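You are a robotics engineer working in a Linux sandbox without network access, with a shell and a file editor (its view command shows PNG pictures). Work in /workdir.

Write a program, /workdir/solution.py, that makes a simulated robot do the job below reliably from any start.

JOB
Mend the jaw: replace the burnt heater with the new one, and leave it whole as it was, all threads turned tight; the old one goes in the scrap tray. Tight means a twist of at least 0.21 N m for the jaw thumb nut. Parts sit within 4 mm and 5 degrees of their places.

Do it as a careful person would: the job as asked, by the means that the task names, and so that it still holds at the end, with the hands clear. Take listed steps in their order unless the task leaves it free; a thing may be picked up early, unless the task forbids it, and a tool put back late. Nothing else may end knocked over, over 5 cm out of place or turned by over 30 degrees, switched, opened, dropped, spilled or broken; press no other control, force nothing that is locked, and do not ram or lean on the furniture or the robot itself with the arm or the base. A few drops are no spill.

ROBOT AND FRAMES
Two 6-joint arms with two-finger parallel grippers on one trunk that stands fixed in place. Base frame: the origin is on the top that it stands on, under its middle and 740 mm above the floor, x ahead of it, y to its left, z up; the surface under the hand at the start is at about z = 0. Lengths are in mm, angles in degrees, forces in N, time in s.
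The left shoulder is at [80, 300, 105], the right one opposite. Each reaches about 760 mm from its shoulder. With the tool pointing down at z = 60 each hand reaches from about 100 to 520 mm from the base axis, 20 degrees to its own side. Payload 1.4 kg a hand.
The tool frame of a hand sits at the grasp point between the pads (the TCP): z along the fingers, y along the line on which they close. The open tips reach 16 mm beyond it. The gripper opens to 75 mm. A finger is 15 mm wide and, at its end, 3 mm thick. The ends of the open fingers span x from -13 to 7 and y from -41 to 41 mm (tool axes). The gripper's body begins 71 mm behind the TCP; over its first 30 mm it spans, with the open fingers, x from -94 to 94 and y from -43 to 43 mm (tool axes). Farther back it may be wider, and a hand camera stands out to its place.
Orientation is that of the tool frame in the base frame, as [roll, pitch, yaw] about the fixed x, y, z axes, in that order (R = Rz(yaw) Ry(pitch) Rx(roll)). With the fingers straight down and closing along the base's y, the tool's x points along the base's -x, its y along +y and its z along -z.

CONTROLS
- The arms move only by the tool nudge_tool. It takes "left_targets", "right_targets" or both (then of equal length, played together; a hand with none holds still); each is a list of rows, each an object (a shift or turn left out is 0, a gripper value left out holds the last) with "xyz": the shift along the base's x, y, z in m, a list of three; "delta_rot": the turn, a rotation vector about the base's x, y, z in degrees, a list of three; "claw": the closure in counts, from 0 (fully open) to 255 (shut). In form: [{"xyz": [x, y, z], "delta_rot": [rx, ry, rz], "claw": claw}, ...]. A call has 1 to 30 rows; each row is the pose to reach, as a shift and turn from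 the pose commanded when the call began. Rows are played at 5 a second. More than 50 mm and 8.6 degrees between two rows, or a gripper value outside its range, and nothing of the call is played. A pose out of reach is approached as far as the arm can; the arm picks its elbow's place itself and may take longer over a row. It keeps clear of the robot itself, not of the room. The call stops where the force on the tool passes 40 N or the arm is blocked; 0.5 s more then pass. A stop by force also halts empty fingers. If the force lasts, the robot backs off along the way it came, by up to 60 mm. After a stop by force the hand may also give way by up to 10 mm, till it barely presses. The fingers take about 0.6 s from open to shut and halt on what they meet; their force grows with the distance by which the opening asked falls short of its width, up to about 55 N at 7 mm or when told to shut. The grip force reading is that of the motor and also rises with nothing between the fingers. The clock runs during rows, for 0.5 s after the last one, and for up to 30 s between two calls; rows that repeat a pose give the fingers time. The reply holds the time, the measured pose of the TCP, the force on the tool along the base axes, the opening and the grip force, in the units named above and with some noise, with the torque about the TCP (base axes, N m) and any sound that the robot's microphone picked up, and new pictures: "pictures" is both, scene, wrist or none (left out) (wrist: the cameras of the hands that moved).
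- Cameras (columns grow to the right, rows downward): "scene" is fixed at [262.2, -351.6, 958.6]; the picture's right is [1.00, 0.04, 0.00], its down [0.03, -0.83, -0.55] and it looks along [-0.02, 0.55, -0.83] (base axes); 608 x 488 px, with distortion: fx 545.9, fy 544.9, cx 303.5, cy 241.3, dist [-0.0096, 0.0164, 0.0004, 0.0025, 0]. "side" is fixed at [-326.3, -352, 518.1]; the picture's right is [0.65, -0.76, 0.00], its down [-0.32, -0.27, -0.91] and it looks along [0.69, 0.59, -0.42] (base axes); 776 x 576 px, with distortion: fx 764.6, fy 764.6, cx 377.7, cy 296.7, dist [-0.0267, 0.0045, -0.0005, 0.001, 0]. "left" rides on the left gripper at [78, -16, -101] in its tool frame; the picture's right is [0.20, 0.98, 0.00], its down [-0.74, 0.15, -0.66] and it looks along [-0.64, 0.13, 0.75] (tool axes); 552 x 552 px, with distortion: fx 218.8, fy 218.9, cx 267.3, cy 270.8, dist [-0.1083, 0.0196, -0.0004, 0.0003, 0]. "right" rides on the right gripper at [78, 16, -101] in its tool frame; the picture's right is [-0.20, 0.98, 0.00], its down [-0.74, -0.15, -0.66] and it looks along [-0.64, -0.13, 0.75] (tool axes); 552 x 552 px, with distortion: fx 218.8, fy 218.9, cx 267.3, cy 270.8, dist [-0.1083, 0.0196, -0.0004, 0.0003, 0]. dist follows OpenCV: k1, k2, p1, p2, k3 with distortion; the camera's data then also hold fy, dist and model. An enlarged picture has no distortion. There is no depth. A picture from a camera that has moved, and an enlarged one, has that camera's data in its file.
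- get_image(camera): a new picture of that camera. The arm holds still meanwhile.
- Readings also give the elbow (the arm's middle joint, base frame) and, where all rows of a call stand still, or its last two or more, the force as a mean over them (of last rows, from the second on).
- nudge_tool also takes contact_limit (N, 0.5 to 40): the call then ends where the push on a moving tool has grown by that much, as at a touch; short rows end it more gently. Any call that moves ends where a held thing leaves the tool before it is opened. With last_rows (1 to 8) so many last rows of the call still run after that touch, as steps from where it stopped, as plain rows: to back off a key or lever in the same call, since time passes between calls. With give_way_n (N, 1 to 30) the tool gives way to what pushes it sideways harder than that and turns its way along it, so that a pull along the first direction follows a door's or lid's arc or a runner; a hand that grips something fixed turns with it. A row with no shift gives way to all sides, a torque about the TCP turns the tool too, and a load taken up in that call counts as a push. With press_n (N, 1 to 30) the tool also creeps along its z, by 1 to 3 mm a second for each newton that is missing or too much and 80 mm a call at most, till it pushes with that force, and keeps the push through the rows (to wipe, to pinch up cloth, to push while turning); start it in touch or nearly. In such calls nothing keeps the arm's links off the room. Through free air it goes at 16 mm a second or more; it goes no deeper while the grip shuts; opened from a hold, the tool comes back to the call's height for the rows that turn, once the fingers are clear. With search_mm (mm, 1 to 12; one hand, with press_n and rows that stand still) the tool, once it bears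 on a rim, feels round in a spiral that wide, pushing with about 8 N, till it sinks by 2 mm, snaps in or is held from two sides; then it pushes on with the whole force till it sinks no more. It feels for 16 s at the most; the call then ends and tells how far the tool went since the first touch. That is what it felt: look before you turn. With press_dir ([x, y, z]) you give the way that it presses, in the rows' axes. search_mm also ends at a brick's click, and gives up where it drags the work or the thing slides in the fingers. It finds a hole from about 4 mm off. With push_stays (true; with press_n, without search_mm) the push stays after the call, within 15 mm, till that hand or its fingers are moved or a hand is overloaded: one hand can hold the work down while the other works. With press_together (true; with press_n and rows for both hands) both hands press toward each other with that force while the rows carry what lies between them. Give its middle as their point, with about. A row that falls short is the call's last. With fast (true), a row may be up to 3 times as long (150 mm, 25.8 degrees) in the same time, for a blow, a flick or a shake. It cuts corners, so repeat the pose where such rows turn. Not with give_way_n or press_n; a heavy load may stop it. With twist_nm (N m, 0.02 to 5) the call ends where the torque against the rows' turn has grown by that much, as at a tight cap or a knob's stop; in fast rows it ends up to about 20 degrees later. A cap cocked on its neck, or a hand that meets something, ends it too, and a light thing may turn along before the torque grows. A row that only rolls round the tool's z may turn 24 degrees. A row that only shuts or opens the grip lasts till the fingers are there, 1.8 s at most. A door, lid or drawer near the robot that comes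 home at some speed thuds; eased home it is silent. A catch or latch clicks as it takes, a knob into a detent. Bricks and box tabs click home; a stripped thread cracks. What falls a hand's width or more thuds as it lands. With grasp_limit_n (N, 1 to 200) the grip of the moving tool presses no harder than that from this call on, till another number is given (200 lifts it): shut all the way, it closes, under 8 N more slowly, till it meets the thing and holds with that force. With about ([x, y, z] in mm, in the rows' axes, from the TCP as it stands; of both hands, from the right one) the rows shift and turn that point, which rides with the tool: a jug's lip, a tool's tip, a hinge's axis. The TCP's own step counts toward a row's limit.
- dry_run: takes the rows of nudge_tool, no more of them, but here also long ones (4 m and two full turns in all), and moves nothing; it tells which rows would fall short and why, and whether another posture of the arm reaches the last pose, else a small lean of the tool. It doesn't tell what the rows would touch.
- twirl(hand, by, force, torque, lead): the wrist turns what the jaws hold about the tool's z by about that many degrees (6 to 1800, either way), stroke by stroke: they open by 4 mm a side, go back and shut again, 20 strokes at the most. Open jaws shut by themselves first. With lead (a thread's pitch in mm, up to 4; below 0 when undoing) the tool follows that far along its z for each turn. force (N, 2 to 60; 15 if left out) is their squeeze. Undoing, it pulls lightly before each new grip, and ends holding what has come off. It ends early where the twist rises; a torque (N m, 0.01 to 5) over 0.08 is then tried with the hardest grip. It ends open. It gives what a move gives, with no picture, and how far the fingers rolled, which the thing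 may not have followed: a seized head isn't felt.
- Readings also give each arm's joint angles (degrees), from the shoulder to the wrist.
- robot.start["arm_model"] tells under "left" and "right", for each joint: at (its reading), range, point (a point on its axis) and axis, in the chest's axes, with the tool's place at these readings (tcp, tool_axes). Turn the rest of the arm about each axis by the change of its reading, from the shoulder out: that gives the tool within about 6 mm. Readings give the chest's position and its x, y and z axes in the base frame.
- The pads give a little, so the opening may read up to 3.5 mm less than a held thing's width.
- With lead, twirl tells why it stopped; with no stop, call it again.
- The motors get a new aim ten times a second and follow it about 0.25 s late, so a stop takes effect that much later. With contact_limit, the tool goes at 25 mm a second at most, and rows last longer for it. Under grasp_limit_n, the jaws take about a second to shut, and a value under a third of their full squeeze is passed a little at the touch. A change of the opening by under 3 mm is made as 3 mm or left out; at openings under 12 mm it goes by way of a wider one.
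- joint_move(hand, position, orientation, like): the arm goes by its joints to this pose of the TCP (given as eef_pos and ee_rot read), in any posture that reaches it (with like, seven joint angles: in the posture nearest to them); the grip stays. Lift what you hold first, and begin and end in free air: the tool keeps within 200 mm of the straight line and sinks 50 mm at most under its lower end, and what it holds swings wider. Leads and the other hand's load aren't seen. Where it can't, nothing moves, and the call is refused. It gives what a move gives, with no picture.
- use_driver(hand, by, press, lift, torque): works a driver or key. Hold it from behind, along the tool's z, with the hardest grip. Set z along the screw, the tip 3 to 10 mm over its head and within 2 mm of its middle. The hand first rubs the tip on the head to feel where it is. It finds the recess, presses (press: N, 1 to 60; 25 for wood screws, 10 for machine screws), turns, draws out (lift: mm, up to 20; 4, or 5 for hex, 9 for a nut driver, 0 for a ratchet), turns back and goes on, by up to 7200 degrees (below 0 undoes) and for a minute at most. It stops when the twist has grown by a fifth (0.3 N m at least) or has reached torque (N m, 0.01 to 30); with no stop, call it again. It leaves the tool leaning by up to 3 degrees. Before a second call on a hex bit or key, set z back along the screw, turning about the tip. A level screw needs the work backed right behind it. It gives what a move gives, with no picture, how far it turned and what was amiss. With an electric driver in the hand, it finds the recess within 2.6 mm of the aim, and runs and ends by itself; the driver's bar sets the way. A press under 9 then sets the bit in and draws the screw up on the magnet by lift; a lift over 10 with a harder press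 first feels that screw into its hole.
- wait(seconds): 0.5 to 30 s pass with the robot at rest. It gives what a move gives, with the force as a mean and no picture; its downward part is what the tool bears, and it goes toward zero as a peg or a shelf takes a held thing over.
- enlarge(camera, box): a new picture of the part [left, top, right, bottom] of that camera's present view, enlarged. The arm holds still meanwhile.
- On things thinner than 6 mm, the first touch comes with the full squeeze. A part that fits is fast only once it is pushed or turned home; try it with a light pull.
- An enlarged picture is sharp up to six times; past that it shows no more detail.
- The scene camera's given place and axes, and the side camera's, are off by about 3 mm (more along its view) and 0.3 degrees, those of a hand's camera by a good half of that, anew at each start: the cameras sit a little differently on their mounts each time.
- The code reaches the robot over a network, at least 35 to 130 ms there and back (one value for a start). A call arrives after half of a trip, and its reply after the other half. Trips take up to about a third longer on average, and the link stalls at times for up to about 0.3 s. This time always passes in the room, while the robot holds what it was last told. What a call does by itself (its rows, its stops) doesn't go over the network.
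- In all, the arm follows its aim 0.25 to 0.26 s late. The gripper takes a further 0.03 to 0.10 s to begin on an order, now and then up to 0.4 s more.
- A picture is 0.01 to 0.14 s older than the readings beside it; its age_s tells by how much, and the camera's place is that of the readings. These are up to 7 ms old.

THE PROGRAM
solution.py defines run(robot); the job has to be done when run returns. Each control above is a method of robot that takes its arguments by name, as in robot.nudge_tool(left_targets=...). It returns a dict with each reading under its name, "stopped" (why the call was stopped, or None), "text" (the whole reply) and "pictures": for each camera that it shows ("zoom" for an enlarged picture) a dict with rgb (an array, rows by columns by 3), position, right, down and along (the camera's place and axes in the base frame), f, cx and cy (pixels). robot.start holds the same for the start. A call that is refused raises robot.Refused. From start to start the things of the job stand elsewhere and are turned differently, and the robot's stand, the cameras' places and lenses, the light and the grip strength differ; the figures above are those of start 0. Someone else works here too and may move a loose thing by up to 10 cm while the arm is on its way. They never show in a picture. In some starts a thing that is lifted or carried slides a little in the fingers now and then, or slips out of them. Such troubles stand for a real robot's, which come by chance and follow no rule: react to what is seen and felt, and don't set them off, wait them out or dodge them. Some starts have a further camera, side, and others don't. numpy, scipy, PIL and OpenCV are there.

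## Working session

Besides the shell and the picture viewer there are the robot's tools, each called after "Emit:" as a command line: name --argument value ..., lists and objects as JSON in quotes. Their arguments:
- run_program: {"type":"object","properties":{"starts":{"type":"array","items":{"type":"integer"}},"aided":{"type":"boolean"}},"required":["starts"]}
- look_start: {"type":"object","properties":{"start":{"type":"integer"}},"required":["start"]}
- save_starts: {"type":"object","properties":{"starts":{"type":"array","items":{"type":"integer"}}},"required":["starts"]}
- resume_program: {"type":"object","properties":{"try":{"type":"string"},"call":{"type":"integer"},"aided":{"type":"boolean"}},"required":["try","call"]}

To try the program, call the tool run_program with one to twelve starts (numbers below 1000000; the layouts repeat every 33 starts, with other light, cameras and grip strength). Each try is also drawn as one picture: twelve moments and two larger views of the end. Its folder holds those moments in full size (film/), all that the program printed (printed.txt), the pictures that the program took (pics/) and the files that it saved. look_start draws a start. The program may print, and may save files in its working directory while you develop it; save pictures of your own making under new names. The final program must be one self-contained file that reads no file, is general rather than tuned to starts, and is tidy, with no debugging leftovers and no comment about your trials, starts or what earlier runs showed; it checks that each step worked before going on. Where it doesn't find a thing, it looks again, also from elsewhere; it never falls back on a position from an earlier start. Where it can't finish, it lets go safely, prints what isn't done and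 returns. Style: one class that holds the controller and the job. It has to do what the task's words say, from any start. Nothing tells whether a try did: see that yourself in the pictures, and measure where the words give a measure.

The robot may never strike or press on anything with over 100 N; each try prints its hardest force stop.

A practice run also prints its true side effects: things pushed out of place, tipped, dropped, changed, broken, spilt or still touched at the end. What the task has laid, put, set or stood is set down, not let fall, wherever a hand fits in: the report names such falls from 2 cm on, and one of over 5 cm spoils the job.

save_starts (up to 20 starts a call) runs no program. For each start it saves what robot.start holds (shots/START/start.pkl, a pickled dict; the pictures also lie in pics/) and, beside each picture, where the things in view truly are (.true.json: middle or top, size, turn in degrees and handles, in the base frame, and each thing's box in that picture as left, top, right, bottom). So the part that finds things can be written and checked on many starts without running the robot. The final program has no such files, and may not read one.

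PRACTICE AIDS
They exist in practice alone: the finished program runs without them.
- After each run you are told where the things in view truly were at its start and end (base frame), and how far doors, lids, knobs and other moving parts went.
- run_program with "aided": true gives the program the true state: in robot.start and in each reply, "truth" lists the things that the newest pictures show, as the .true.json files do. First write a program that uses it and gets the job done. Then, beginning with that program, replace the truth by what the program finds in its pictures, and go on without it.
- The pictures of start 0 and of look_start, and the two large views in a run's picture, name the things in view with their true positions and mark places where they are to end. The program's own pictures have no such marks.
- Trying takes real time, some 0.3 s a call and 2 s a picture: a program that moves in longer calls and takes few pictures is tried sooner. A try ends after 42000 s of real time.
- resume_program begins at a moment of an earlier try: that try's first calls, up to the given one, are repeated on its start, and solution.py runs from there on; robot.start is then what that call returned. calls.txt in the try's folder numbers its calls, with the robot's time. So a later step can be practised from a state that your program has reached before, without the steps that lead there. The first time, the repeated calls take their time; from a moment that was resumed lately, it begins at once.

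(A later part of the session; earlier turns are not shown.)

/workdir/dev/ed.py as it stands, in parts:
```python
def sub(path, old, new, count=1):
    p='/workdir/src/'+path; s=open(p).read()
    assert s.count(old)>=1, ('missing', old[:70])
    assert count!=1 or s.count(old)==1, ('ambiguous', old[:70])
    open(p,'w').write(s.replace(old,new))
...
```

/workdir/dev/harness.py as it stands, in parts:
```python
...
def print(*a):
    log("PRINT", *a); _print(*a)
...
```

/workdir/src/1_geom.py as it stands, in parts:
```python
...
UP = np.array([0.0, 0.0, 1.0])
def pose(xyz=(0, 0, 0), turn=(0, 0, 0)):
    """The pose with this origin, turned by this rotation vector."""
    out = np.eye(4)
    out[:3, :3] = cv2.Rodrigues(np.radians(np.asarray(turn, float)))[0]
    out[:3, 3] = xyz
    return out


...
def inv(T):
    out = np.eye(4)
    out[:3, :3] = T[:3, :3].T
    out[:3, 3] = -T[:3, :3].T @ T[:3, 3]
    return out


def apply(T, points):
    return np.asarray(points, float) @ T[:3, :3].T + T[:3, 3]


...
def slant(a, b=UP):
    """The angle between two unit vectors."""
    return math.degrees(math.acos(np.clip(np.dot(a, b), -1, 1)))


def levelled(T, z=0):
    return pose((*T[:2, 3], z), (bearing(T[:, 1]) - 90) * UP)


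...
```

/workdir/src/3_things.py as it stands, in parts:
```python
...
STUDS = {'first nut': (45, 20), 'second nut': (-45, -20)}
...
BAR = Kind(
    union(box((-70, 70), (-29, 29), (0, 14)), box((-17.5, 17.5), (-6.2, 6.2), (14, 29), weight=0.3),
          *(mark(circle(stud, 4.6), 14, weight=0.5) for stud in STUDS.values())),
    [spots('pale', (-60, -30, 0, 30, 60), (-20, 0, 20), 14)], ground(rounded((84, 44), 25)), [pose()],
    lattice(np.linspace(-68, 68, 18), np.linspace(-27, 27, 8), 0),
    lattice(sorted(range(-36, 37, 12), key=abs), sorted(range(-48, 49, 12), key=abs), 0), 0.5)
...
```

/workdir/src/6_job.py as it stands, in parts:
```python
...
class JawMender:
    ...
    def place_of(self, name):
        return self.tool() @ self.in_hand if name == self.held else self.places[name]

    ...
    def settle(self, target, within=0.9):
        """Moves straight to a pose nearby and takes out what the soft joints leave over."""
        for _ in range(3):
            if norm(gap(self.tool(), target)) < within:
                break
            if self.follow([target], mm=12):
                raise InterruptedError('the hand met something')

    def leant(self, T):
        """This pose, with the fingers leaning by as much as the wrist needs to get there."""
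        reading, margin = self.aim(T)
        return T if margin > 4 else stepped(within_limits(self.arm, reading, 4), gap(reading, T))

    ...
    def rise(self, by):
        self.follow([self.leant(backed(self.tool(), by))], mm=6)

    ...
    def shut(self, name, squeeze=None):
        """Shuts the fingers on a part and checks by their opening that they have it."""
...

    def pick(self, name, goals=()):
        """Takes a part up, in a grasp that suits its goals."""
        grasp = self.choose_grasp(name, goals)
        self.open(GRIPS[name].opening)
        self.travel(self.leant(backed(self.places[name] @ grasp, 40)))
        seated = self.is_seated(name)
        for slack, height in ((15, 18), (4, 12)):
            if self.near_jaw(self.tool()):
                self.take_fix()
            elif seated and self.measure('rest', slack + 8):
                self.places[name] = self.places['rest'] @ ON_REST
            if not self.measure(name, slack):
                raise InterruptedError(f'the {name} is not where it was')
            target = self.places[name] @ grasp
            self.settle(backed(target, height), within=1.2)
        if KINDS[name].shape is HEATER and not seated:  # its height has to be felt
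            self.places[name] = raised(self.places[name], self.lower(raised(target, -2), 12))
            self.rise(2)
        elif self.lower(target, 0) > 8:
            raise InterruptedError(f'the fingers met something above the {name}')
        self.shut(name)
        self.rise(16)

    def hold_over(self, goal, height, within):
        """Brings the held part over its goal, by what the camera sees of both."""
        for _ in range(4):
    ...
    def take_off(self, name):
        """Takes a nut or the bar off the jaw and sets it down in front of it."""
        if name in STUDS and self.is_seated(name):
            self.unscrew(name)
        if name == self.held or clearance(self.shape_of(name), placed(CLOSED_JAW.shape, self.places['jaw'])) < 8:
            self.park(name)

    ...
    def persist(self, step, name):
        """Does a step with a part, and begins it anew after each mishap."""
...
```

View /workdir/runs/044_start74/film.png

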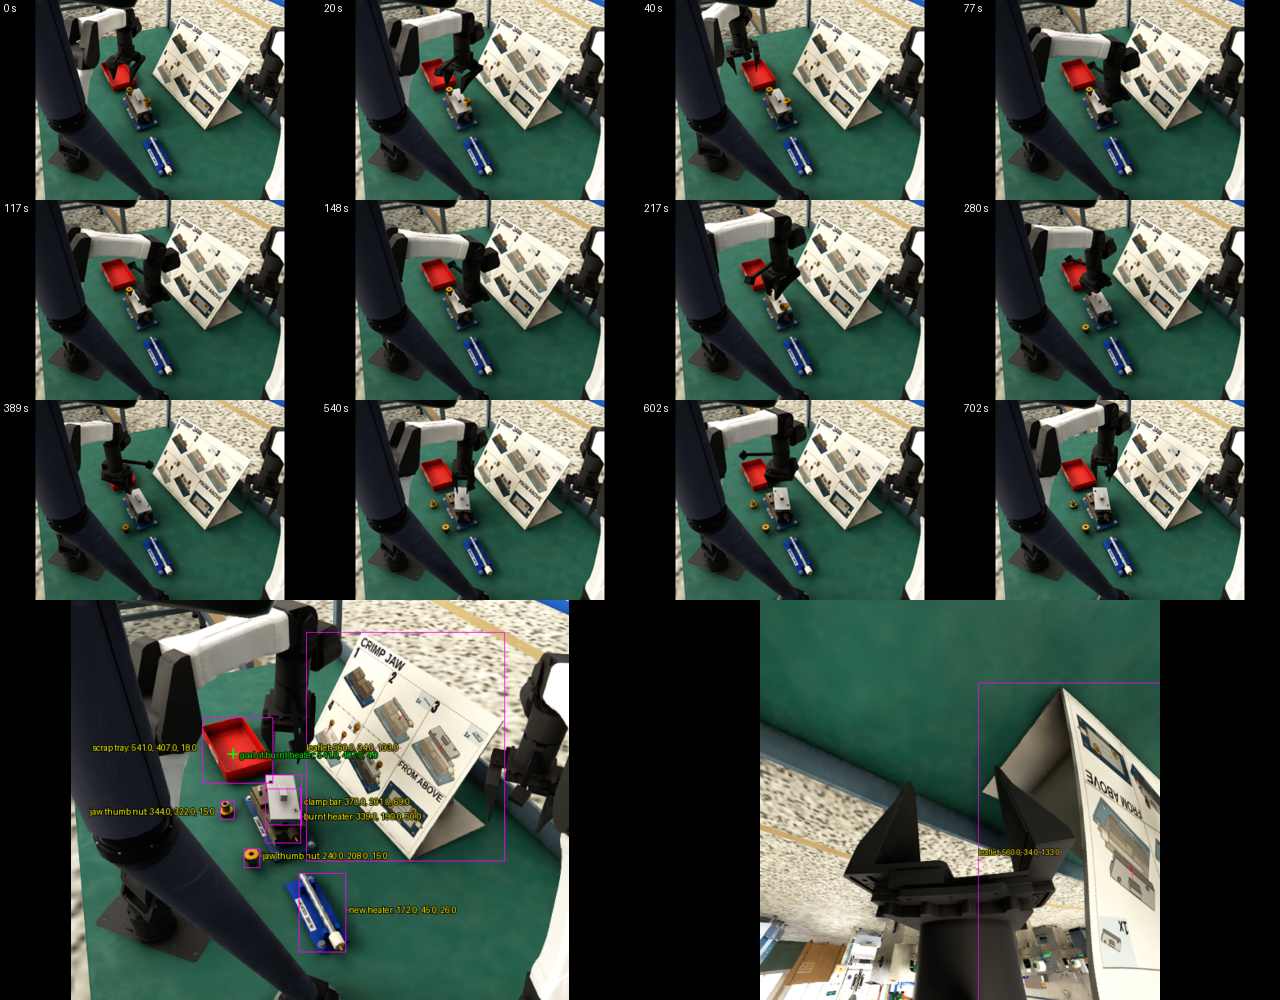

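```bash
cd /workdir && grep -n "def backed" -A8 src/*.py; grep -n "def levelled" -A8 src/*.py; grep -n "def raised" -A4 src/*.py; grep -n "def between" -A22 src/*.py; cat dev/ed.py; cat mk; cat dev/e26.py
```

```text
src/1_geom.py:55:def backed(T, by):
src/1_geom.py-56-    """A hand's pose drawn back upward, as steeply as it can without its pads moving sideways."""
src/1_geom.py-57-    way = UP - T[2, 1] * T[:3, 1]
src/1_geom.py-58-    return pose(by * way / norm(way)) @ T
src/1_geom.py-59-
src/1_geom.py-60-
src/1_geom.py-61-def gap(A, B):
src/1_geom.py-62-    """The shift and the rotation vector, as six numbers, that lead from pose A to pose B."""
src/1_geom.py-63-    return np.r_[B[:3, 3] - A[:3, 3], Rotation.from_matrix(B[:3, :3] @ A[:3, :3].T).as_rotvec(degrees=True)]
src/1_geom.py:90:def levelled(T, z=0):
src/1_geom.py-91-    return pose((*T[:2, 3], z), (bearing(T[:, 1]) - 90) * UP)
src/1_geom.py-92-
src/1_geom.py-93-
src/1_geom.py-94-def cheapest(options, further):
src/1_geom.py-95-    """Of these pairs of a cost and an option, the best one once a further cost is added; else inf and None."""
src/1_geom.py-96-    best = math.inf, None
src/1_geom.py-97-    for cost, option in sorted(options, key=itemgetter(0)):
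src/1_geom.py-98-        if cost < best[0]:
src/1_geom.py:51:def raised(T, by):
src/1_geom.py-52-    return pose(by * UP) @ T
src/1_geom.py-53-
src/1_geom.py-54-
src/1_geom.py-55-def backed(T, by):
src/5_arm.py:80:def between(arm, start, end, mm, degrees):
src/5_arm.py-81-    """Poses on the way from start to end, at most so far apart, with the wrist rolling the way that it can."""
src/5_arm.py-82-    roll = (heading(arm, end) - heading(arm, start)) * UP
src/5_arm.py-83-    rest = gap(stepped(start, np.r_[0, 0, 0, roll]), end)
src/5_arm.py-84-    count = math.ceil(max(norm(rest[:3]) / mm, (norm(roll) + norm(rest[3:])) / degrees, 1e-6))
src/5_arm.py-85-    return [stepped(stepped(start, np.r_[0, 0, 0, roll] * k / count), rest * k / count) for k in range(1, count + 1)]
src/5_arm.py-86-
src/5_arm.py-87-
def sub(path, old, new, count=1):
    p='/workdir/src/'+path; s=open(p).read()
    assert s.count(old)>=1, ('missing', old[:70])
    assert count!=1 or s.count(old)==1, ('ambiguous', old[:70])
    open(p,'w').write(s.replace(old,new))
def cut(path, start, end, new):
    p='/workdir/src/'+path; s=open(p).read(); a=s.index(start); b=s.index(end,a+1) if end else len(s)
    open(p,'w').write(s[:a]+new+s[b:])
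#!/usr/bin/env python3
"""mk final | mk SCRIPT [RUN STEP [LAST]]"""
import sys,glob,pickle,base64,zlib,os
class Refused(Exception): pass
src=''.join(open(f).read() for f in sorted(glob.glob('/workdir/src/[1-9]_*.py')))
a=sys.argv[1:]
if a[0]!='final':
    state=None; calls=0; first=0; last=int(a[3]) if len(a)>3 else 99
    if len(a)>1 and a[1]!='-':
        d=glob.glob(f'/workdir/runs/{a[1]}*')[0]; first=a[2]
        calls,st=pickle.load(open(f'{d}/ckpt_{first}.pkl','rb')); st.pop('mishaps',0); state=base64.b64encode(zlib.compress(pickle.dumps(st))).decode()
        print('resume',d[9:],'call',calls); first=int(first) if first.isdigit() else 0
    traced='calibrate_eye choose_grasp best_of travel pick set_down insert let_go hold_over lower straddle unscrew find seek tighten park fetch recover find_leaflet give_up'.split()
    src+=f'\n\nSTATE={state!r}\nCALLS0={calls}\nFIRST,LAST={first},{last}\nTRACED={traced}\n'+open('/workdir/dev/harness.py').read()+open(f'/workdir/dev/s_{a[0]}.py').read()
open('/workdir/solution.py','w').write(src); compile(src,'solution.py','exec'); os.system('date')
from ed import *
sub('6_job.py','''        """By about how many mm the hand's place may be misjudged at this pose."""
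        terms = error_terms(self.arm, inverse(self.arm, T)[0])[:3, :-6]
        return math.sqrt(np.trace(terms @ self.doubt[:-6, :-6] @ terms.T))
''','''        """By about how many mm the hand's place may be misjudged at this pose; it is best known near the jaw."""
        terms = error_terms(self.arm, inverse(self.arm, T)[0])[:3, :-6]
        away = norm((T - self.places.get('jaw', T))[:2, 3])
        return math.sqrt(np.trace(terms @ self.doubt[:-6, :-6] @ terms.T)) + max(away - 150, 0) / 25
''')
```

```bash
cd /workdir/dev && cat > e27.py <<'EOF'
from ed import *
sub('6_job.py','''    def pick(self, name, goals=()):
''','''    def uncock_bar(self):
        """Levels the held bar where it hangs askew on a stud, on which it would jam."""
        bar, studs = self.place_of('bar'), np.c_[list(STUDS.values()), (7, 7)]
        holes = apply(inv(self.places['jaw']) @ bar, studs)
        if slant(bar[:3, 2]) > 3 and min(math.dist(hole[:2], stud[:2]) for hole in holes for stud in studs) < 6:
            level = levelled(bar @ pose(7 * UP), apply(bar, BAR.feet)[:, 2].max())
            self.settle(self.leant(level @ inv(self.in_hand)), within=1.5)

    def pick(self, name, goals=()):
''')
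sub('6_job.py','''        self.shut(name)
        self.rise(16)
''','''        self.shut(name)
        if name == 'bar':
            self.uncock_bar()
        self.rise(16)
''')
EOF
python3 e27.py && cd .. && cat > dev/s_cock.py <<'EOF'
def script(job, checkpoint):
    job.held = None; job.in_hand = None
    job.places['bar'] = job.places['jaw'] @ pose((0, 0, 50))
    def step(name):
        if not job.tries: raise InterruptedError('begin')
        job.take_off(name)
    job.persist(step, 'bar')
    print('done')
EOF
./mk cock 044_start74 3 3; sed -n 340,347p runs/044_start74/calls.txt | cut -c1-200
```

```text
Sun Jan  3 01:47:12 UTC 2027
resume runs/044_start74 call 325
340 445.6 s nudge_tool
341 446.8 s nudge_tool
342 448.6 s nudge_tool
343 450.3 s wait
344 451.7 s nudge_tool
345 452.7 s nudge_tool
346 454.3 s nudge_tool
347 455.4 s wait
```

Emit:
resume_program --try "044_start74" --call 346 --aided true

```text
start 74: the program ran to its end; ended at 571 s after 73 calls; force stops 0; side effects: none; picture: runs/045_start74/film.png
truly, at the start (base frame, mm): new heater middle [172.0, 45.0, 26.0], turned -45.0 degrees; clamp bar middle [357.0, 209.0, 65.0], turned -135.0 degrees; jaw thumb nut middle [375.0, 255.0, 79.0], turned -135.0 degrees; jaw thumb nut middle [339.0, 163.0, 79.0], turned -135.0 degrees; burnt heater middle [339.0, 190.0, 50.0], turned -34.0 degrees; scrap tray top [541.0, 407.0, 4.0], turned -133.0 degrees; scrap tray middle [541.0, 407.0, 18.0], turned -133.0 degrees; leaflet middle [560.0, 34.0, 133.0], turned -130.0 degrees
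truly, at the end (base frame, mm): new heater middle [172.0, 45.0, 26.0], turned -45.0 degrees; clamp bar middle [352.0, 472.0, 15.0], turned 135.0 degrees; jaw thumb nut middle [344.0, 322.0, 15.0], turned 114.0 degrees; jaw thumb nut middle [240.0, 208.0, 15.0], turned 109.0 degrees; burnt heater middle [339.0, 190.0, 50.0], turned -45.0 degrees; scrap tray top [541.0, 407.0, 4.0], turned -133.0 degrees; scrap tray middle [541.0, 407.0, 18.0], turned -133.0 degrees; leaflet middle [560.0, 34.0, 133.0], turned -130.0 degrees
begin
the bar is not where it was
the bar slipped from the fingers
done
calls 398 pics 18 clock 571.3 real 120
```

```bash
cd /workdir; grep -v "scan \|cand \|rank " runs/045_start74/trace.txt | cut -c1-250 | tail -75
```

```text
    1 rows [0. 0. 0. 0. 0. 0.] claw 34  -> #349 t487.7 J[ -1.78 -19.63 159.18] z[-0.13 -0.07] yaw -239.5 F[-0.9, 0.2, -0.3] Tz -0.03 w33.8 g0.0
 > travel
    way z [159 159 159 159 159 125]
    11 rows [ 31.03 -32.02 -33.83   5.19  -5.24  37.43]   -> #350 t490.6 J[ -0.59  23.21 125.48] z[-8.84 -3.12] yaw -202.7 F[1.9, 0.2, 1.1] Tz 0.02 w33.8 g0.1
  fix True [fit 6 sup 0.75 len 561 d [ 0.89  0.08  1.35 -0.39 -0.32  0.06]] change [-0.43 -0.61 -1.44  0.25  0.19 -0.08]
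  measure bar True [fit 7 sup 0.78 len 370 d [ 0.13 -0.37 -0.39  0.86  0.06 -0.02]] like 1.00 shows 0.94 J [ -4.02  17.68  53.68  -7.32  -1.08 -21.76] 
    2 rows [  1.28   1.33 -21.29   0.49  -0.48   0.8 ]   -> #355 t494.5 J[ -1.96  23.61 103.21] z[-9.14 -3.43] yaw -202.0 F[1.1, -0.3, 0.6] Tz -0.01 w33.8 g0.2
  fix True [fit 8 sup 0.73 len 540 d [ 0.13  0.65 -0.45  0.12  0.3   0.18]] change [-0.64 -0.28  0.5  -0.22 -0.16 -0.16]
  measure bar True [fit 9 sup 0.73 len 376 d [-0.35 -0.04  0.26  0.05 -0.13  0.04]] like 1.00 shows 0.87 J [ -3.75  17.46  53.94  -7.29  -0.95 -21.72] 
    1 rows [-0.53  1.21 -6.64  0.65 -0.16  0.21]   -> #360 t498.5 J[-2.28 22.3  97.5 ] z[-9.89 -3.28] yaw -201.8 F[1.4, -0.4, 0.5] Tz -0.01 w33.8 g0.1
 > lower 0
    7 rows [ -1.05   0.83 -12.44   0.01   0.31  -0.05]  {'contact_limit': 6} -> #361 t500.5 J[-0.45 19.91 85.1 ] z[-9.81 -3.82] yaw -202.0 F[1.1, 0.0, 0.0] Tz -0.02 w33.8 g0.1
 < short -0.01
    1 rows [0. 0. 0. 0. 0. 0.] claw 0 {'grasp_limit_n': 50} -> #362 t501.9 J[-0.7  20.17 84.53] z[-9.87 -3.52] yaw -201.7 F[1.2, -0.6, -0.1] Tz 0.03 w13.7 g50.3
    1 rows [-1.56  2.6   7.69 -5.41 -5.06 -0.3 ]   -> #363 t502.7 J[-1.9  17.54 89.2 ] z[-9.66  2.92] yaw -201.4 F[1.3, -0.3, -3.7] Tz 0.02 w13.7 g50.2
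    1 rows [-0.98 -0.38  1.59 -0.7  -0.41 -0.32]   -> #364 t503.5 J[-1.08 16.91 90.84] z[-9.63  3.78] yaw -201.6 F[1.3, -1.1, -2.9] Tz -0.02 w13.7 g50.1
    3 rows [-0.16  0.04 16.01  0.    0.   -0.  ]   -> #365 t504.7 J[ -1.45  16.9  105.6 ] z[-9.67  3.93] yaw -201.7 F[-0.1, 0.0, -3.1] Tz 0.02 w13.7 g49.7
 > best_of
 < goal J[  -0. -165.   11.] yaw -90 slant 0
 > set_down 20
 > travel
    way z [114 114 113 113 106 114 114 114]
    14 rows [-13.45  10.57   8.12   2.42  -2.72 -68.19]   -> #366 t508.3 J[  0.33   1.16 114.41] z[0.46 9.92] yaw -269.9 F[1.2, -0.7, -2.7] Tz 0.04 w13.7 g50.3
 > travel
    way z [114 114  96  96  96  96  96  96  96  94  90  90  51  51  51  51  51  51]
    27 rows [-84.48  88.39 -43.34   0.75  -0.92  -0.  ]   -> #367 t512.4 J[  0.11 -71.29  97.83] z[ 0.38 10.37] yaw -269.8 F[1.5, -0.1, 0.2] Tz 0.03 w0.0 g8.5 stopped in row 16 (left hand): the held thing left the tool; the commanded pose is now the 
PRINT the bar slipped from the fingers
 > recover bar
    1 rows [0. 0. 0. 0. 0. 0.] claw 34  -> #368 t513.4 J[  0.11 -71.15  97.92] z[ 0.4  10.47] yaw -269.9 F[-0.2, -0.5, 0.6] Tz 0.01 w34.0 g0.1
    5 rows [-0.14  0.2  24.99  0.    0.    0.  ]   -> #369 t515.0 J[ -0.61 -70.9  123.24] z[ 0.28 10.47] yaw -269.8 F[-0.9, -0.2, -0.6] Tz 0.0 w34.0 g0.1
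 > seek bar
 > find bar 520
 > travel
    way z [159 159 159 159 159 159 159 159 159 159 159 159]
    23 rows [-12.34  14.37  36.12  -5.93  15.18 106.59]   -> #370 t520.3 J[  0.94 -88.43 158.42] z[0.11 0.25] yaw -162.9 F[-0.2, 0.1, -0.3] Tz 0.03 w34.0 g0.0
  fix True [fit 10 sup 0.68 len 691 d [-0.78  1.47 -2.17  0.47  0.42  0.  ]] change [-0.02 -0.18  1.22 -0.36 -0.31 -0.  ]
   picture left 374
    TRUTH ew heater [248. -20.  26.] y90 t90; clamp bar [  2. -92.  42.] y-92 t23; thumb nut [-69. -96.  15.] y-111 t180; thumb nut [ 85. -88.  15.] y-116 t0; nt heater [27. -6. 50.] y90 t90; crap tray [-269.  -18.   18.] y2 t0;
 < found J[  1. -84.  38.] yaw -92 slant 23
 > park bar
 > pick bar
 > choose_grasp bar
 < grasp [   1.56   -0.     31.36 -179.32    0.     15.69] lean 10.000000000000012 2.7s
    1 rows [0. 0. 0. 0. 0. 0.] claw 34  -> #377 t536.2 J[  0.87 -88.25 159.76] z[0.13 0.72] yaw -162.9 F[-0.4, 0.3, 0.6] Tz -0.02 w34.0 g0.1
 > travel
    way z [160 160 160 160 160 160 160 160 160 160 160 160 160  96]
    27 rows [  -5.57    3.04  -38.17   12.57  -40.3  -104.54]   -> #378 t542.3 J[  2.9  -95.4  118.11] z[-0.64 31.13] yaw 89.4 F[1.0, 0.8, 0.7] Tz 0.03 w34.0 g0.1
    1 rows [  1.58  -0.49 -21.76  -0.05  -0.47  -0.75]   -> #379 t543.1 J[  2.32 -93.22  95.65] z[-0.43 31.49] yaw 88.9 F[-0.2, 0.4, 1.4] Tz 0.03 w34.0 g0.1
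  measure bar True [fit 12 sup 0.83 len 377 d [-1.5  -1.08  0.27 -0.34  0.03 -0.2 ]] like 1.00 shows 0.98 J [  2.74 -80.41  28.37  17.89  19.18 -90.34] 
    2 rows [ -1.21   0.22 -21.03  -0.22  -0.19  -0.42]   -> #382 t545.6 J[  3.92 -93.98  74.35] z[-0.06 32.02] yaw 88.1 F[-0.6, -0.8, -0.5] Tz 0.01 w34.0 g0.1
  measure bar True [fit 13 sup 0.77 len 378 d [ 0.27  1.03 -0.26 -0.31  0.55 -0.04]] like 0.77 shows 0.86 J [  1.82 -80.95  28.11  18.25  18.58 -90.28] 
    1 rows [ 0.94  1.95 -6.07 -0.22  0.92  0.26]   -> #385 t547.9 J[  1.68 -95.2   67.87] z[ 0.4 31.4] yaw 88.5 F[-0.3, -0.9, 0.1] Tz 0.05 w34.0 g0.1
 > lower 0
    6 rows [  0.38  -0.25 -11.56  -0.06  -0.15  -0.09]  {'contact_limit': 6} -> #386 t549.7 J[  0.97 -95.42  57.78] z[ 0.41 31.4 ] yaw 88.5 F[-0.3, -0.6, 0.7] Tz -0.02 w34.0 g0.0
    1 rows [-0.12 -0.94 -1.46 -0.06 -0.15 -0.09]  {'contact_limit': 6} -> #387 t550.5 J[  1.49 -95.45  55.92] z[ 0.44 31.57] yaw 88.4 F[1.8, -0.8, 0.5] Tz 0.01 w34.0 g0.1
 < short -0.35
    1 rows [0. 0. 0. 0. 0. 0.] claw 0 {'grasp_limit_n': 50} -> #388 t551.9 J[  1.46 -94.35  55.6 ] z[ 0.45 31.74] yaw 88.3 F[-1.9, 0.8, -0.1] Tz 0.03 w13.7 g50.8
    3 rows [-0.34 -0.13 16.   -0.    0.01 -0.  ]   -> #389 t553.1 J[  3.8  -97.03  69.05] z[ 0.84 31.14] yaw 88.3 F[0.9, -0.1, -3.7] Tz 0.0 w13.7 g51.0
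 > best_of
 < goal J[-180. -190.   11.] yaw -90 slant 0
 > set_down 20
 > travel
    way z [69 86 86 86 66 66 65 63 63 64 64 64 64 64 51 51 51 51 51 51]
    27 rows [ 42.46 136.14  -8.22  11.52  10.53   1.97]   -> #390 t559.6 J[-118.66 -156.52   66.09] z[ 0.14 18.5 ] yaw 89.2 F[-2.0, -0.6, -3.8] Tz 0.03 w13.7 g51.3
    14 rows [ 18.01  69.48 -17.     6.17   6.18   1.27]   -> #391 t563.0 J[-180.46 -190.99   51.19] z[ 0.01 10.54] yaw -270.0 F[-0.6, -1.4, -3.2] Tz -0.03 w13.7 g50.8
 > hold_over 20 3
  measure bar True [fit 14 sup 0.78 len 355 d [ 0.07 -0.05  0.18 -0.31 -0.3   0.01]] like 1.00 shows 0.79 J [-180.46 -189.34   20.82    0.62    0.58  -89.94] in hand [ 3.98  0.01 30.27]
 > lower 15
    18 rows [ -0.04   0.04 -35.92   0.56   0.5   -0.02]  {'contact_limit': 6} -> #394 t567.6 J[-181.16 -191.18   31.61] z[-0.02  9.65] yaw 89.7 F[-0.7, 0.1, 0.8] Tz 0.02 w13.7 g51.4 stopped in row 13 (left hand): the force on the tool changed by as m
 < short 1.1
 > let_go
    1 rows [0. 0. 0. 0. 0. 0.] claw 34  -> #395 t568.6 J[-182.28 -191.58   31.61] z[-0.03  9.75] yaw 89.8 F[-0.9, -0.3, -0.1] Tz -0.03 w33.8 g0.2
    5 rows [-0.39 -0.23 30.03 -0.01  0.02 -0.  ]   -> #396 t570.2 J[-180.48 -191.72   59.3 ] z[0.14 9.66] yaw 89.8 F[0.1, 0.7, -0.4] Tz -0.01 w33.8 g0.2
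  measure bar True [fit 15 sup 0.78 len 376 d [0.09 0.71 0.42 0.11 0.05 0.03]] like 1.00 shows 0.91 J [-181.76 -190.45    1.52   -0.28   -0.12  -90.23] 
PRINT done
```

```bash
cd /workdir && ./mk final && cp solution.py old/solution_046.py && rm -rf old/src_046 && cp -r src old/src_046 && wc -l solution.py && awk 'length>120' solution.py | wc -l && grep -n "DEV\|pickle\|open(" solution.py | head -20; python3 -m pyflakes solution.py 2>&1 | head
```

```text
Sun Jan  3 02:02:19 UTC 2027
1532 solution.py
0
906:    def open(self, width):
1155:        self.open(GRIPS[name].opening)
1210:        self.open(GRIPS[name].opening)
1301:        self.open(GRIPS[name].opening)
1479:            self.open(GRIPS[name].opening)
1495:        self.open(NUT_GRIP.opening)
1510:            self.open(max(self.opening(), NUT_GRIP.opening))
python3.13: No module named pyflakes
```

Emit:
run_program --starts '[101,102,103,104,105,106,107,108,109,110,111,112]'

```text
start 101: the program ran to its end; ended at 895 s after 678 calls; force stops 0; side effects: none; picture: runs/046_start101/film.png
truly, at the start (base frame, mm): new heater middle [520.0, -323.0, 26.0], turned 45.0 degrees; clamp bar middle [357.0, -138.0, 65.0], turned -45.0 degrees; jaw thumb nut middle [311.0, -120.0, 79.0], turned -45.0 degrees; jaw thumb nut middle [403.0, -156.0, 79.0], turned -45.0 degrees; burnt heater middle [375.0, -156.0, 50.0], turned 56.0 degrees; scrap tray top [159.0, 46.0, 4.0], turned -43.0 degrees; leaflet middle [534.0, -19.0, 133.0], turned -54.0 degrees; scrap tray middle [159.0, 46.0, 18.0], turned -43.0 degrees
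truly, at the end (base frame, mm): new heater middle [375.0, -155.0, 50.0], turned 45.0 degrees; clamp bar middle [358.0, -138.0, 65.0], turned -45.0 degrees; jaw thumb nut middle [311.0, -120.0, 79.0], turned 79.0 degrees; jaw thumb nut middle [403.0, -156.0, 79.0], turned 85.0 degrees; burnt heater middle [159.0, 40.0, 12.0], turned 43.0 degrees; scrap tray top [159.0, 46.0, 4.0], turned -43.0 degrees; leaflet middle [534.0, -19.0, 133.0], turned -54.0 degrees; scrap tray middle [159.0, 46.0, 18.0], turned -43.0 degrees
first nut: twist 0.03 N m
first nut: twist 0.03 N m
first nut: twist 0.05 N m
first nut: twist 0.49 N m
second nut: twist 0.02 N m
second nut: twist 0.06 N m
second nut: twist 0.44 N m
The jaw is mended.

start 102: the program ran to its end; ended at 909 s after 725 calls; force stops 0; side effects: none; picture: runs/046_start102/film.png
truly, at the start (base frame, mm): new heater middle [520.0, -323.0, 26.0], turned 45.0 degrees; clamp bar middle [357.0, -138.0, 65.0], turned -45.0 degrees; jaw thumb nut middle [311.0, -120.0, 79.0], turned -45.0 degrees; jaw thumb nut middle [403.0, -156.0, 79.0], turned -45.0 degrees; burnt heater middle [375.0, -156.0, 50.0], turned 56.0 degrees; scrap tray top [159.0, 46.0, 4.0], turned -43.0 degrees; leaflet middle [564.0, -47.0, 133.0], turned -44.0 degrees; scrap tray middle [159.0, 46.0, 18.0], turned -43.0 degrees
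truly, at the end (base frame, mm): new heater middle [375.0, -155.0, 50.0], turned 45.0 degrees; clamp bar middle [357.0, -138.0, 65.0], turned -45.0 degrees; jaw thumb nut middle [311.0, -120.0, 79.0], turned 77.0 degrees; jaw thumb nut middle [403.0, -156.0, 79.0], turned 87.0 degrees; burnt heater middle [163.0, 46.0, 12.0], turned -129.0 degrees; scrap tray top [159.0, 46.0, 4.0], turned -43.0 degrees; leaflet middle [564.0, -47.0, 133.0], turned -44.0 degrees; scrap tray middle [159.0, 46.0, 18.0], turned -43.0 degrees
first nut: twist 0.04 N m
first nut: twist 0.44 N m
second nut: twist 0.42 N m
The jaw is mended.

start 103: the program ran to its end; ended at 1092 s after 847 calls; force stops 0; side effects: none; picture: runs/046_start103/film.png
truly, at the start (base frame, mm): new heater middle [485.0, -288.0, 26.0], turned 45.0 degrees; clamp bar middle [322.0, -103.0, 65.0], turned -45.0 degrees; jaw thumb nut middle [276.0, -85.0, 79.0], turned -45.0 degrees; jaw thumb nut middle [368.0, -120.0, 79.0], turned -45.0 degrees; burnt heater middle [340.0, -121.0, 50.0], turned 56.0 degrees; scrap tray top [124.0, 81.0, 4.0], turned -43.0 degrees; leaflet middle [532.0, -7.0, 133.0], turned -41.0 degrees; scrap tray middle [124.0, 81.0, 18.0], turned -43.0 degrees
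truly, at the end (base frame, mm): new heater middle [339.0, -120.0, 50.0], turned 45.0 degrees; clamp bar middle [322.0, -103.0, 65.0], turned -45.0 degrees; jaw thumb nut middle [276.0, -85.0, 79.0], turned 86.0 degrees; jaw thumb nut middle [368.0, -120.0, 79.0], turned 178.0 degrees; burnt heater middle [120.0, 92.0, 12.0], turned -131.0 degrees; scrap tray top [124.0, 81.0, 4.0], turned -43.0 degrees; leaflet middle [532.0, -7.0, 133.0], turned -41.0 degrees; scrap tray middle [124.0, 81.0, 18.0], turned -43.0 degrees
the first nut is not where it was
first nut: twist 0.05 N m
first nut: twist 0.01 N m
first nut: twist 0.06 N m
first nut: twist 0.43 N m
second nut: twist 0.04 N m
second nut: twist 0.05 N m
second nut: twist 0.41 N m
The jaw is mended.

start 104: the program ran to its end; ended at 951 s after 742 calls; force stops 0; side effects: none; picture: runs/046_start104/film.png
truly, at the start (base frame, mm): new heater middle [556.0, -429.0, 26.0], turned 45.0 degrees; clamp bar middle [392.0, -244.0, 65.0], turned -45.0 degrees; jaw thumb nut middle [346.0, -226.0, 79.0], turned -45.0 degrees; jaw thumb nut middle [438.0, -262.0, 79.0], turned -45.0 degrees; burnt heater middle [411.0, -262.0, 50.0], turned 56.0 degrees; scrap tray top [194.0, -60.0, 4.0], turned -43.0 degrees; leaflet middle [446.0, -15.0, 133.0], turned -39.0 degrees; scrap tray middle [194.0, -60.0, 18.0], turned -43.0 degrees
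truly, at the end (base frame, mm): new heater middle [410.0, -262.0, 50.0], turned 45.0 degrees; clamp bar middle [393.0, -244.0, 65.0], turned -45.0 degrees; jaw thumb nut middle [346.0, -226.0, 79.0], turned 85.0 degrees; jaw thumb nut middle [438.0, -262.0, 79.0], turned 87.0 degrees; burnt heater middle [190.0, -63.0, 12.0], turned 50.0 degrees; scrap tray top [194.0, -60.0, 4.0], turned -43.0 degrees; leaflet middle [446.0, -15.0, 133.0], turned -39.0 degrees; scrap tray middle [194.0, -60.0, 18.0], turned -43.0 degrees
first nut: twist 0.06 N m
first nut: twist 0.45 N m
second nut: twist 0.05 N m
second nut: twist 0.01 N m
second nut: twist 0.48 N m
The jaw is mended.

start 105: the program ran to its end; ended at 1043 s after 828 calls; force stops 0; side effects: none; picture: runs/046_start105/film.png
truly, at the start (base frame, mm): new heater middle [101.0, -25.0, 26.0], turned -45.0 degrees; clamp bar middle [286.0, 138.0, 65.0], turned -135.0 degrees; jaw thumb nut middle [304.0, 184.0, 79.0], turned -135.0 degrees; jaw thumb nut middle [269.0, 92.0, 79.0], turned -135.0 degrees; burnt heater middle [268.0, 120.0, 50.0], turned -34.0 degrees; scrap tray top [470.0, 336.0, 4.0], turned -133.0 degrees; scrap tray middle [470.0, 336.0, 18.0], turned -133.0 degrees; leaflet middle [461.0, -65.0, 133.0], turned -135.0 degrees
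truly, at the end (base frame, mm): new heater middle [269.0, 120.0, 50.0], turned -45.0 degrees; clamp bar middle [286.0, 138.0, 65.0], turned -135.0 degrees; jaw thumb nut middle [304.0, 184.0, 79.0], turned 2.0 degrees; jaw thumb nut middle [269.0, 92.0, 79.0], turned 5.0 degrees; burnt heater middle [465.0, 335.0, 12.0], turned -44.0 degrees; scrap tray top [470.0, 336.0, 4.0], turned -133.0 degrees; leaflet middle [461.0, -65.0, 133.0], turned -135.0 degrees; scrap tray middle [470.0, 336.0, 18.0], turned -133.0 degrees
the burnt heater is not where it was put
the burnt heater lies where the hand cannot take it
first nut: twist 0.06 N m
first nut: twist 0.05 N m
first nut: twist 0.04 N m
first nut: twist 0.50 N m
second nut: twist 0.04 N m
second nut: twist 0.04 N m
second nut: twist 0.48 N m
The jaw is mended.

start 106: the program ran to its end; ended at 904 s after 752 calls; force stops 0; side effects: none; picture: runs/046_start106/film.png
truly, at the start (base frame, mm): new heater middle [520.0, -323.0, 26.0], turned 45.0 degrees; clamp bar middle [357.0, -138.0, 65.0], turned -45.0 degrees; jaw thumb nut middle [311.0, -120.0, 79.0], turned -45.0 degrees; jaw thumb nut middle [403.0, -156.0, 79.0], turned -45.0 degrees; burnt heater middle [375.0, -156.0, 50.0], turned 56.0 degrees; scrap tray top [159.0, 46.0, 4.0], turned -43.0 degrees; leaflet middle [497.0, 16.0, 133.0], turned -34.0 degrees; scrap tray middle [159.0, 46.0, 18.0], turned -43.0 degrees
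truly, at the end (base frame, mm): new heater middle [375.0, -156.0, 50.0], turned 45.0 degrees; clamp bar middle [357.0, -138.0, 65.0], turned -45.0 degrees; jaw thumb nut middle [311.0, -120.0, 79.0], turned 79.0 degrees; jaw thumb nut middle [403.0, -156.0, 79.0], turned 80.0 degrees; burnt heater middle [157.0, 42.0, 12.0], turned 43.0 degrees; scrap tray top [159.0, 46.0, 4.0], turned -43.0 degrees; leaflet middle [497.0, 16.0, 133.0], turned -34.0 degrees; scrap tray middle [159.0, 46.0, 18.0], turned -43.0 degrees
first nut: twist 0.06 N m
first nut: twist 0.01 N m
first nut: twist 0.48 N m
second nut: twist 0.45 N m
The jaw is mended.

start 107: the program ran to its end; ended at 1015 s after 808 calls; force stops 0; side effects: none; picture: runs/046_start107/film.png
truly, at the start (base frame, mm): new heater middle [172.0, 45.0, 26.0], turned -45.0 degrees; clamp bar middle [357.0, 209.0, 65.0], turned -135.0 degrees; jaw thumb nut middle [375.0, 255.0, 79.0], turned -135.0 degrees; jaw thumb nut middle [339.0, 163.0, 79.0], turned -135.0 degrees; burnt heater middle [339.0, 190.0, 50.0], turned -34.0 degrees; scrap tray middle [541.0, 407.0, 18.0], turned -133.0 degrees; leaflet middle [560.0, 34.0, 133.0], turned -130.0 degrees
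truly, at the end (base frame, mm): new heater middle [339.0, 190.0, 50.0], turned -45.0 degrees; clamp bar middle [357.0, 208.0, 65.0], turned -135.0 degrees; jaw thumb nut middle [375.0, 255.0, 79.0], turned -9.0 degrees; jaw thumb nut middle [339.0, 163.0, 79.0], turned -7.0 degrees; burnt heater middle [549.0, 409.0, 12.0], turned -45.0 degrees; scrap tray top [541.0, 407.0, 4.0], turned -133.0 degrees; leaflet middle [560.0, 34.0, 133.0], turned -130.0 degrees; scrap tray middle [541.0, 407.0, 18.0], turned -133.0 degrees
the burnt heater is not where it was put
first nut: twist -0.01 N m
first nut: twist 0.46 N m
second nut: twist 0.45 N m
The jaw is mended.

start 108: the program ran to its end; ended at 929 s after 716 calls; force stops 0; side effects: none; picture: runs/046_start108/film.png
truly, at the start (base frame, mm): new heater middle [556.0, -359.0, 26.0], turned 45.0 degrees; clamp bar middle [392.0, -173.0, 65.0], turned -45.0 degrees; jaw thumb nut middle [346.0, -156.0, 79.0], turned -45.0 degrees; jaw thumb nut middle [438.0, -191.0, 79.0], turned -45.0 degrees; burnt heater middle [411.0, -192.0, 50.0], turned 56.0 degrees; scrap tray top [194.0, 11.0, 4.0], turned -43.0 degrees; leaflet middle [580.0, -120.0, 133.0], turned -44.0 degrees; scrap tray middle [194.0, 11.0, 18.0], turned -43.0 degrees
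truly, at the end (base frame, mm): new heater middle [410.0, -191.0, 50.0], turned 45.0 degrees; clamp bar middle [393.0, -173.0, 65.0], turned -45.0 degrees; jaw thumb nut middle [346.0, -156.0, 79.0], turned 83.0 degrees; jaw thumb nut middle [438.0, -191.0, 79.0], turned 92.0 degrees; burnt heater middle [192.0, 9.0, 12.0], turned 43.0 degrees; scrap tray top [194.0, 11.0, 4.0], turned -43.0 degrees; leaflet middle [580.0, -120.0, 133.0], turned -44.0 degrees; scrap tray middle [194.0, 11.0, 18.0], turned -43.0 degrees
first nut: twist 0.06 N m
first nut: twist 0.43 N m
second nut: twist 0.04 N m
second nut: twist 0.48 N m
The jaw is mended.

start 109: the program ran to its end; ended at 1149 s after 903 calls; force stops 0; side effects: none; picture: runs/046_start109/film.png
truly, at the start (base frame, mm): new heater middle [520.0, -323.0, 26.0], turned 45.0 degrees; clamp bar middle [357.0, -138.0, 65.0], turned -45.0 degrees; jaw thumb nut middle [311.0, -120.0, 79.0], turned -45.0 degrees; jaw thumb nut middle [403.0, -156.0, 79.0], turned -45.0 degrees; burnt heater middle [375.0, -156.0, 50.0], turned 56.0 degrees; scrap tray top [159.0, 46.0, 4.0], turned -43.0 degrees; leaflet middle [614.0, -22.0, 133.0], turned -49.0 degrees; scrap tray middle [159.0, 46.0, 18.0], turned -43.0 degrees
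truly, at the end (base frame, mm): new heater middle [375.0, -156.0, 50.0], turned 45.0 degrees; clamp bar middle [357.0, -138.0, 65.0], turned -45.0 degrees; jaw thumb nut middle [311.0, -120.0, 79.0], turned 130.0 degrees; jaw thumb nut middle [403.0, -156.0, 79.0], turned 87.0 degrees; burnt heater middle [161.0, 48.0, 12.0], turned -123.0 degrees; scrap tray top [159.0, 46.0, 4.0], turned -43.0 degrees; scrap tray middle [159.0, 46.0, 18.0], turned -43.0 degrees; leaflet middle [614.0, -22.0, 133.0], turned -49.0 degrees
the bar slipped from the fingers
first nut: twist 0.03 N m
first nut: twist 0.42 N m
the second nut slipped from the fingers
the second nut slipped from the fingers
the second nut is not where it was put
second nut: twist 0.03 N m
second nut: twist 0.49 N m
The jaw is mended.

start 110: the program ran to its end; ended at 929 s after 699 calls; force stops 0; side effects: none; picture: runs/046_start110/film.png
truly, at the start (base frame, mm): new heater middle [520.0, -323.0, 26.0], turned 45.0 degrees; clamp bar middle [357.0, -138.0, 65.0], turned -45.0 degrees; jaw thumb nut middle [311.0, -120.0, 79.0], turned -45.0 degrees; jaw thumb nut middle [403.0, -156.0, 79.0], turned -45.0 degrees; burnt heater middle [375.0, -156.0, 50.0], turned 56.0 degrees; scrap tray top [159.0, 46.0, 4.0], turned -43.0 degrees; leaflet middle [566.0, 11.0, 133.0], turned -46.0 degrees; scrap tray middle [159.0, 46.0, 18.0], turned -43.0 degrees
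truly, at the end (base frame, mm): new heater middle [375.0, -156.0, 50.0], turned 45.0 degrees; clamp bar middle [357.0, -138.0, 65.0], turned -45.0 degrees; jaw thumb nut middle [311.0, -120.0, 79.0], turned 86.0 degrees; jaw thumb nut middle [403.0, -156.0, 79.0], turned 89.0 degrees; burnt heater middle [161.0, 53.0, 12.0], turned -135.0 degrees; scrap tray top [159.0, 46.0, 4.0], turned -43.0 degrees; leaflet middle [566.0, 11.0, 133.0], turned -46.0 degrees; scrap tray middle [159.0, 46.0, 18.0], turned -43.0 degrees
first nut: twist 0.04 N m
first nut: twist 0.07 N m
first nut: twist 0.47 N m
second nut: twist 0.45 N m
The jaw is mended.

start 111: the program ran to its end; ended at 960 s after 705 calls; force stops 0; side effects: none; picture: runs/046_start111/film.png
truly, at the start (base frame, mm): new heater middle [556.0, -429.0, 26.0], turned 45.0 degrees; clamp bar middle [392.0, -244.0, 65.0], turned -45.0 degrees; jaw thumb nut middle [346.0, -226.0, 79.0], turned -45.0 degrees; jaw thumb nut middle [438.0, -262.0, 79.0], turned -45.0 degrees; burnt heater middle [411.0, -262.0, 50.0], turned 56.0 degrees; scrap tray top [194.0, -60.0, 4.0], turned -43.0 degrees; leaflet middle [618.0, -116.0, 133.0], turned -41.0 degrees; scrap tray middle [194.0, -60.0, 18.0], turned -43.0 degrees
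truly, at the end (base frame, mm): new heater middle [410.0, -262.0, 50.0], turned 45.0 degrees; clamp bar middle [392.0, -244.0, 65.0], turned -45.0 degrees; jaw thumb nut middle [346.0, -226.0, 79.0], turned 75.0 degrees; jaw thumb nut middle [438.0, -262.0, 79.0], turned 86.0 degrees; burnt heater middle [198.0, -54.0, 12.0], turned -136.0 degrees; scrap tray top [194.0, -60.0, 4.0], turned -43.0 degrees; leaflet middle [618.0, -116.0, 133.0], turned -41.0 degrees; scrap tray middle [194.0, -60.0, 18.0], turned -43.0 degrees
first nut: twist 0.05 N m
first nut: twist 0.43 N m
second nut: twist 0.07 N m
second nut: twist 0.05 N m
second nut: twist 0.38 N m
The jaw is mended.

start 112: the program ran to its end; ended at 1031 s after 868 calls; force stops 0; side effects: none; picture: runs/046_start112/film.png
truly, at the start (base frame, mm): new heater middle [172.0, 45.0, 26.0], turned -45.0 degrees; clamp bar middle [357.0, 209.0, 65.0], turned -135.0 degrees; jaw thumb nut middle [375.0, 255.0, 79.0], turned -135.0 degrees; jaw thumb nut middle [339.0, 163.0, 79.0], turned -135.0 degrees; burnt heater middle [339.0, 190.0, 50.0], turned -34.0 degrees; scrap tray top [541.0, 407.0, 4.0], turned -133.0 degrees; scrap tray middle [541.0, 407.0, 18.0], turned -133.0 degrees; leaflet middle [531.0, 8.0, 133.0], turned -131.0 degrees
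truly, at the end (base frame, mm): new heater middle [340.0, 191.0, 50.0], turned -45.0 degrees; clamp bar middle [357.0, 209.0, 65.0], turned -135.0 degrees; jaw thumb nut middle [375.0, 255.0, 79.0], turned -6.0 degrees; jaw thumb nut middle [339.0, 163.0, 79.0], turned 1.0 degrees; burnt heater middle [544.0, 413.0, 12.0], turned -45.0 degrees; scrap tray top [540.0, 409.0, 4.0], turned -133.0 degrees; leaflet middle [531.0, 8.0, 133.0], turned -131.0 degrees; scrap tray middle [540.0, 409.0, 18.0], turned -133.0 degrees
the burnt heater is not where it was put
the burnt heater lies where the hand cannot take it
first nut: twist 0.05 N m
first nut: twist 0.04 N m
first nut: twist 0.44 N m
second nut: twist 0.04 N m
second nut: twist 0.47 N m
The jaw is mended.
```

View /workdir/runs/046_start112/film.png

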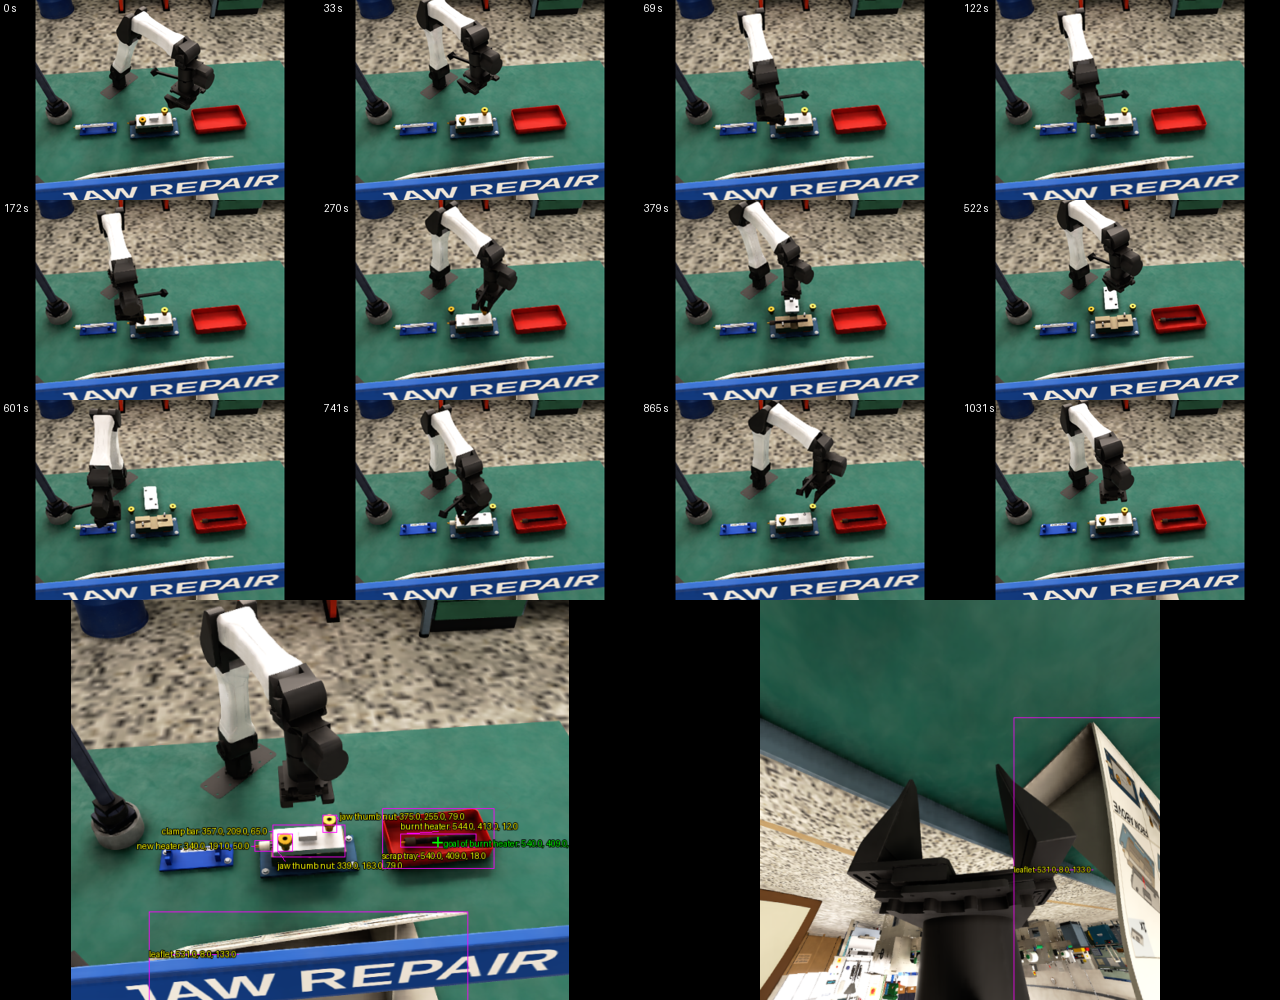

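```bash
cd /workdir; cmp solution.py old/solution_046.py && echo same; ls runs/046_start112 runs/046_start112/pics | head -30; ls runs/046_start112/pics | wc -l; grep -c . runs/046_start112/calls.txt; grep -n "get_image" runs/046_start112/calls.txt; for r in runs/043_*; do echo $r $(grep -c "not where it was put" $r/printed.txt); done
```

```text
same
runs/046_start112:
calls.txt
film
film.png
pics
printed.txt
solution.py

runs/046_start112/pics:
000_left.json
000_left.png
000_right.json
000_right.png
000_scene.json
000_scene.png
000_side.json
000_side.png
002_scene.json
002_scene.png
003_zoom.json
003_zoom.png
007_zoom.json
007_zoom.png
010_zoom.json
010_zoom.png
012_left.json
012_left.png
013_scene.json
013_scene.png
014_zoom.json
574
868
2:2 1.2 s get_image
11:11 11.0 s get_image
12:12 11.1 s get_image
14:14 13.2 s get_image
19:19 17.0 s get_image
29:29 26.2 s get_image
36:36 32.7 s get_image
41:41 36.5 s get_image
353:353 445.6 s get_image
356:356 448.0 s get_image
361:361 451.1 s get_image
370:370 460.6 s get_image
379:379 467.7 s get_image
384:384 470.8 s get_image
394:394 480.2 s get_image
403:403 487.8 s get_image
408:408 491.0 s get_image
418:418 501.4 s get_image
421:421 503.7 s get_image
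426:426 506.6 s get_image
436:436 516.8 s get_image
443:443 522.3 s get_image
448:448 525.3 s get_image
458:458 534.6 s get_image
467:467 541.8 s get_image
472:472 545.0 s get_image
runs/043_start100 0
runs/043_start89 0
runs/043_start90 0
runs/043_start91 0
runs/043_start92 0
runs/043_start93 0
runs/043_start94 0
runs/043_start95 0
runs/043_start96 0
runs/043_start97 0
runs/043_start98 1
runs/043_start99 0
```

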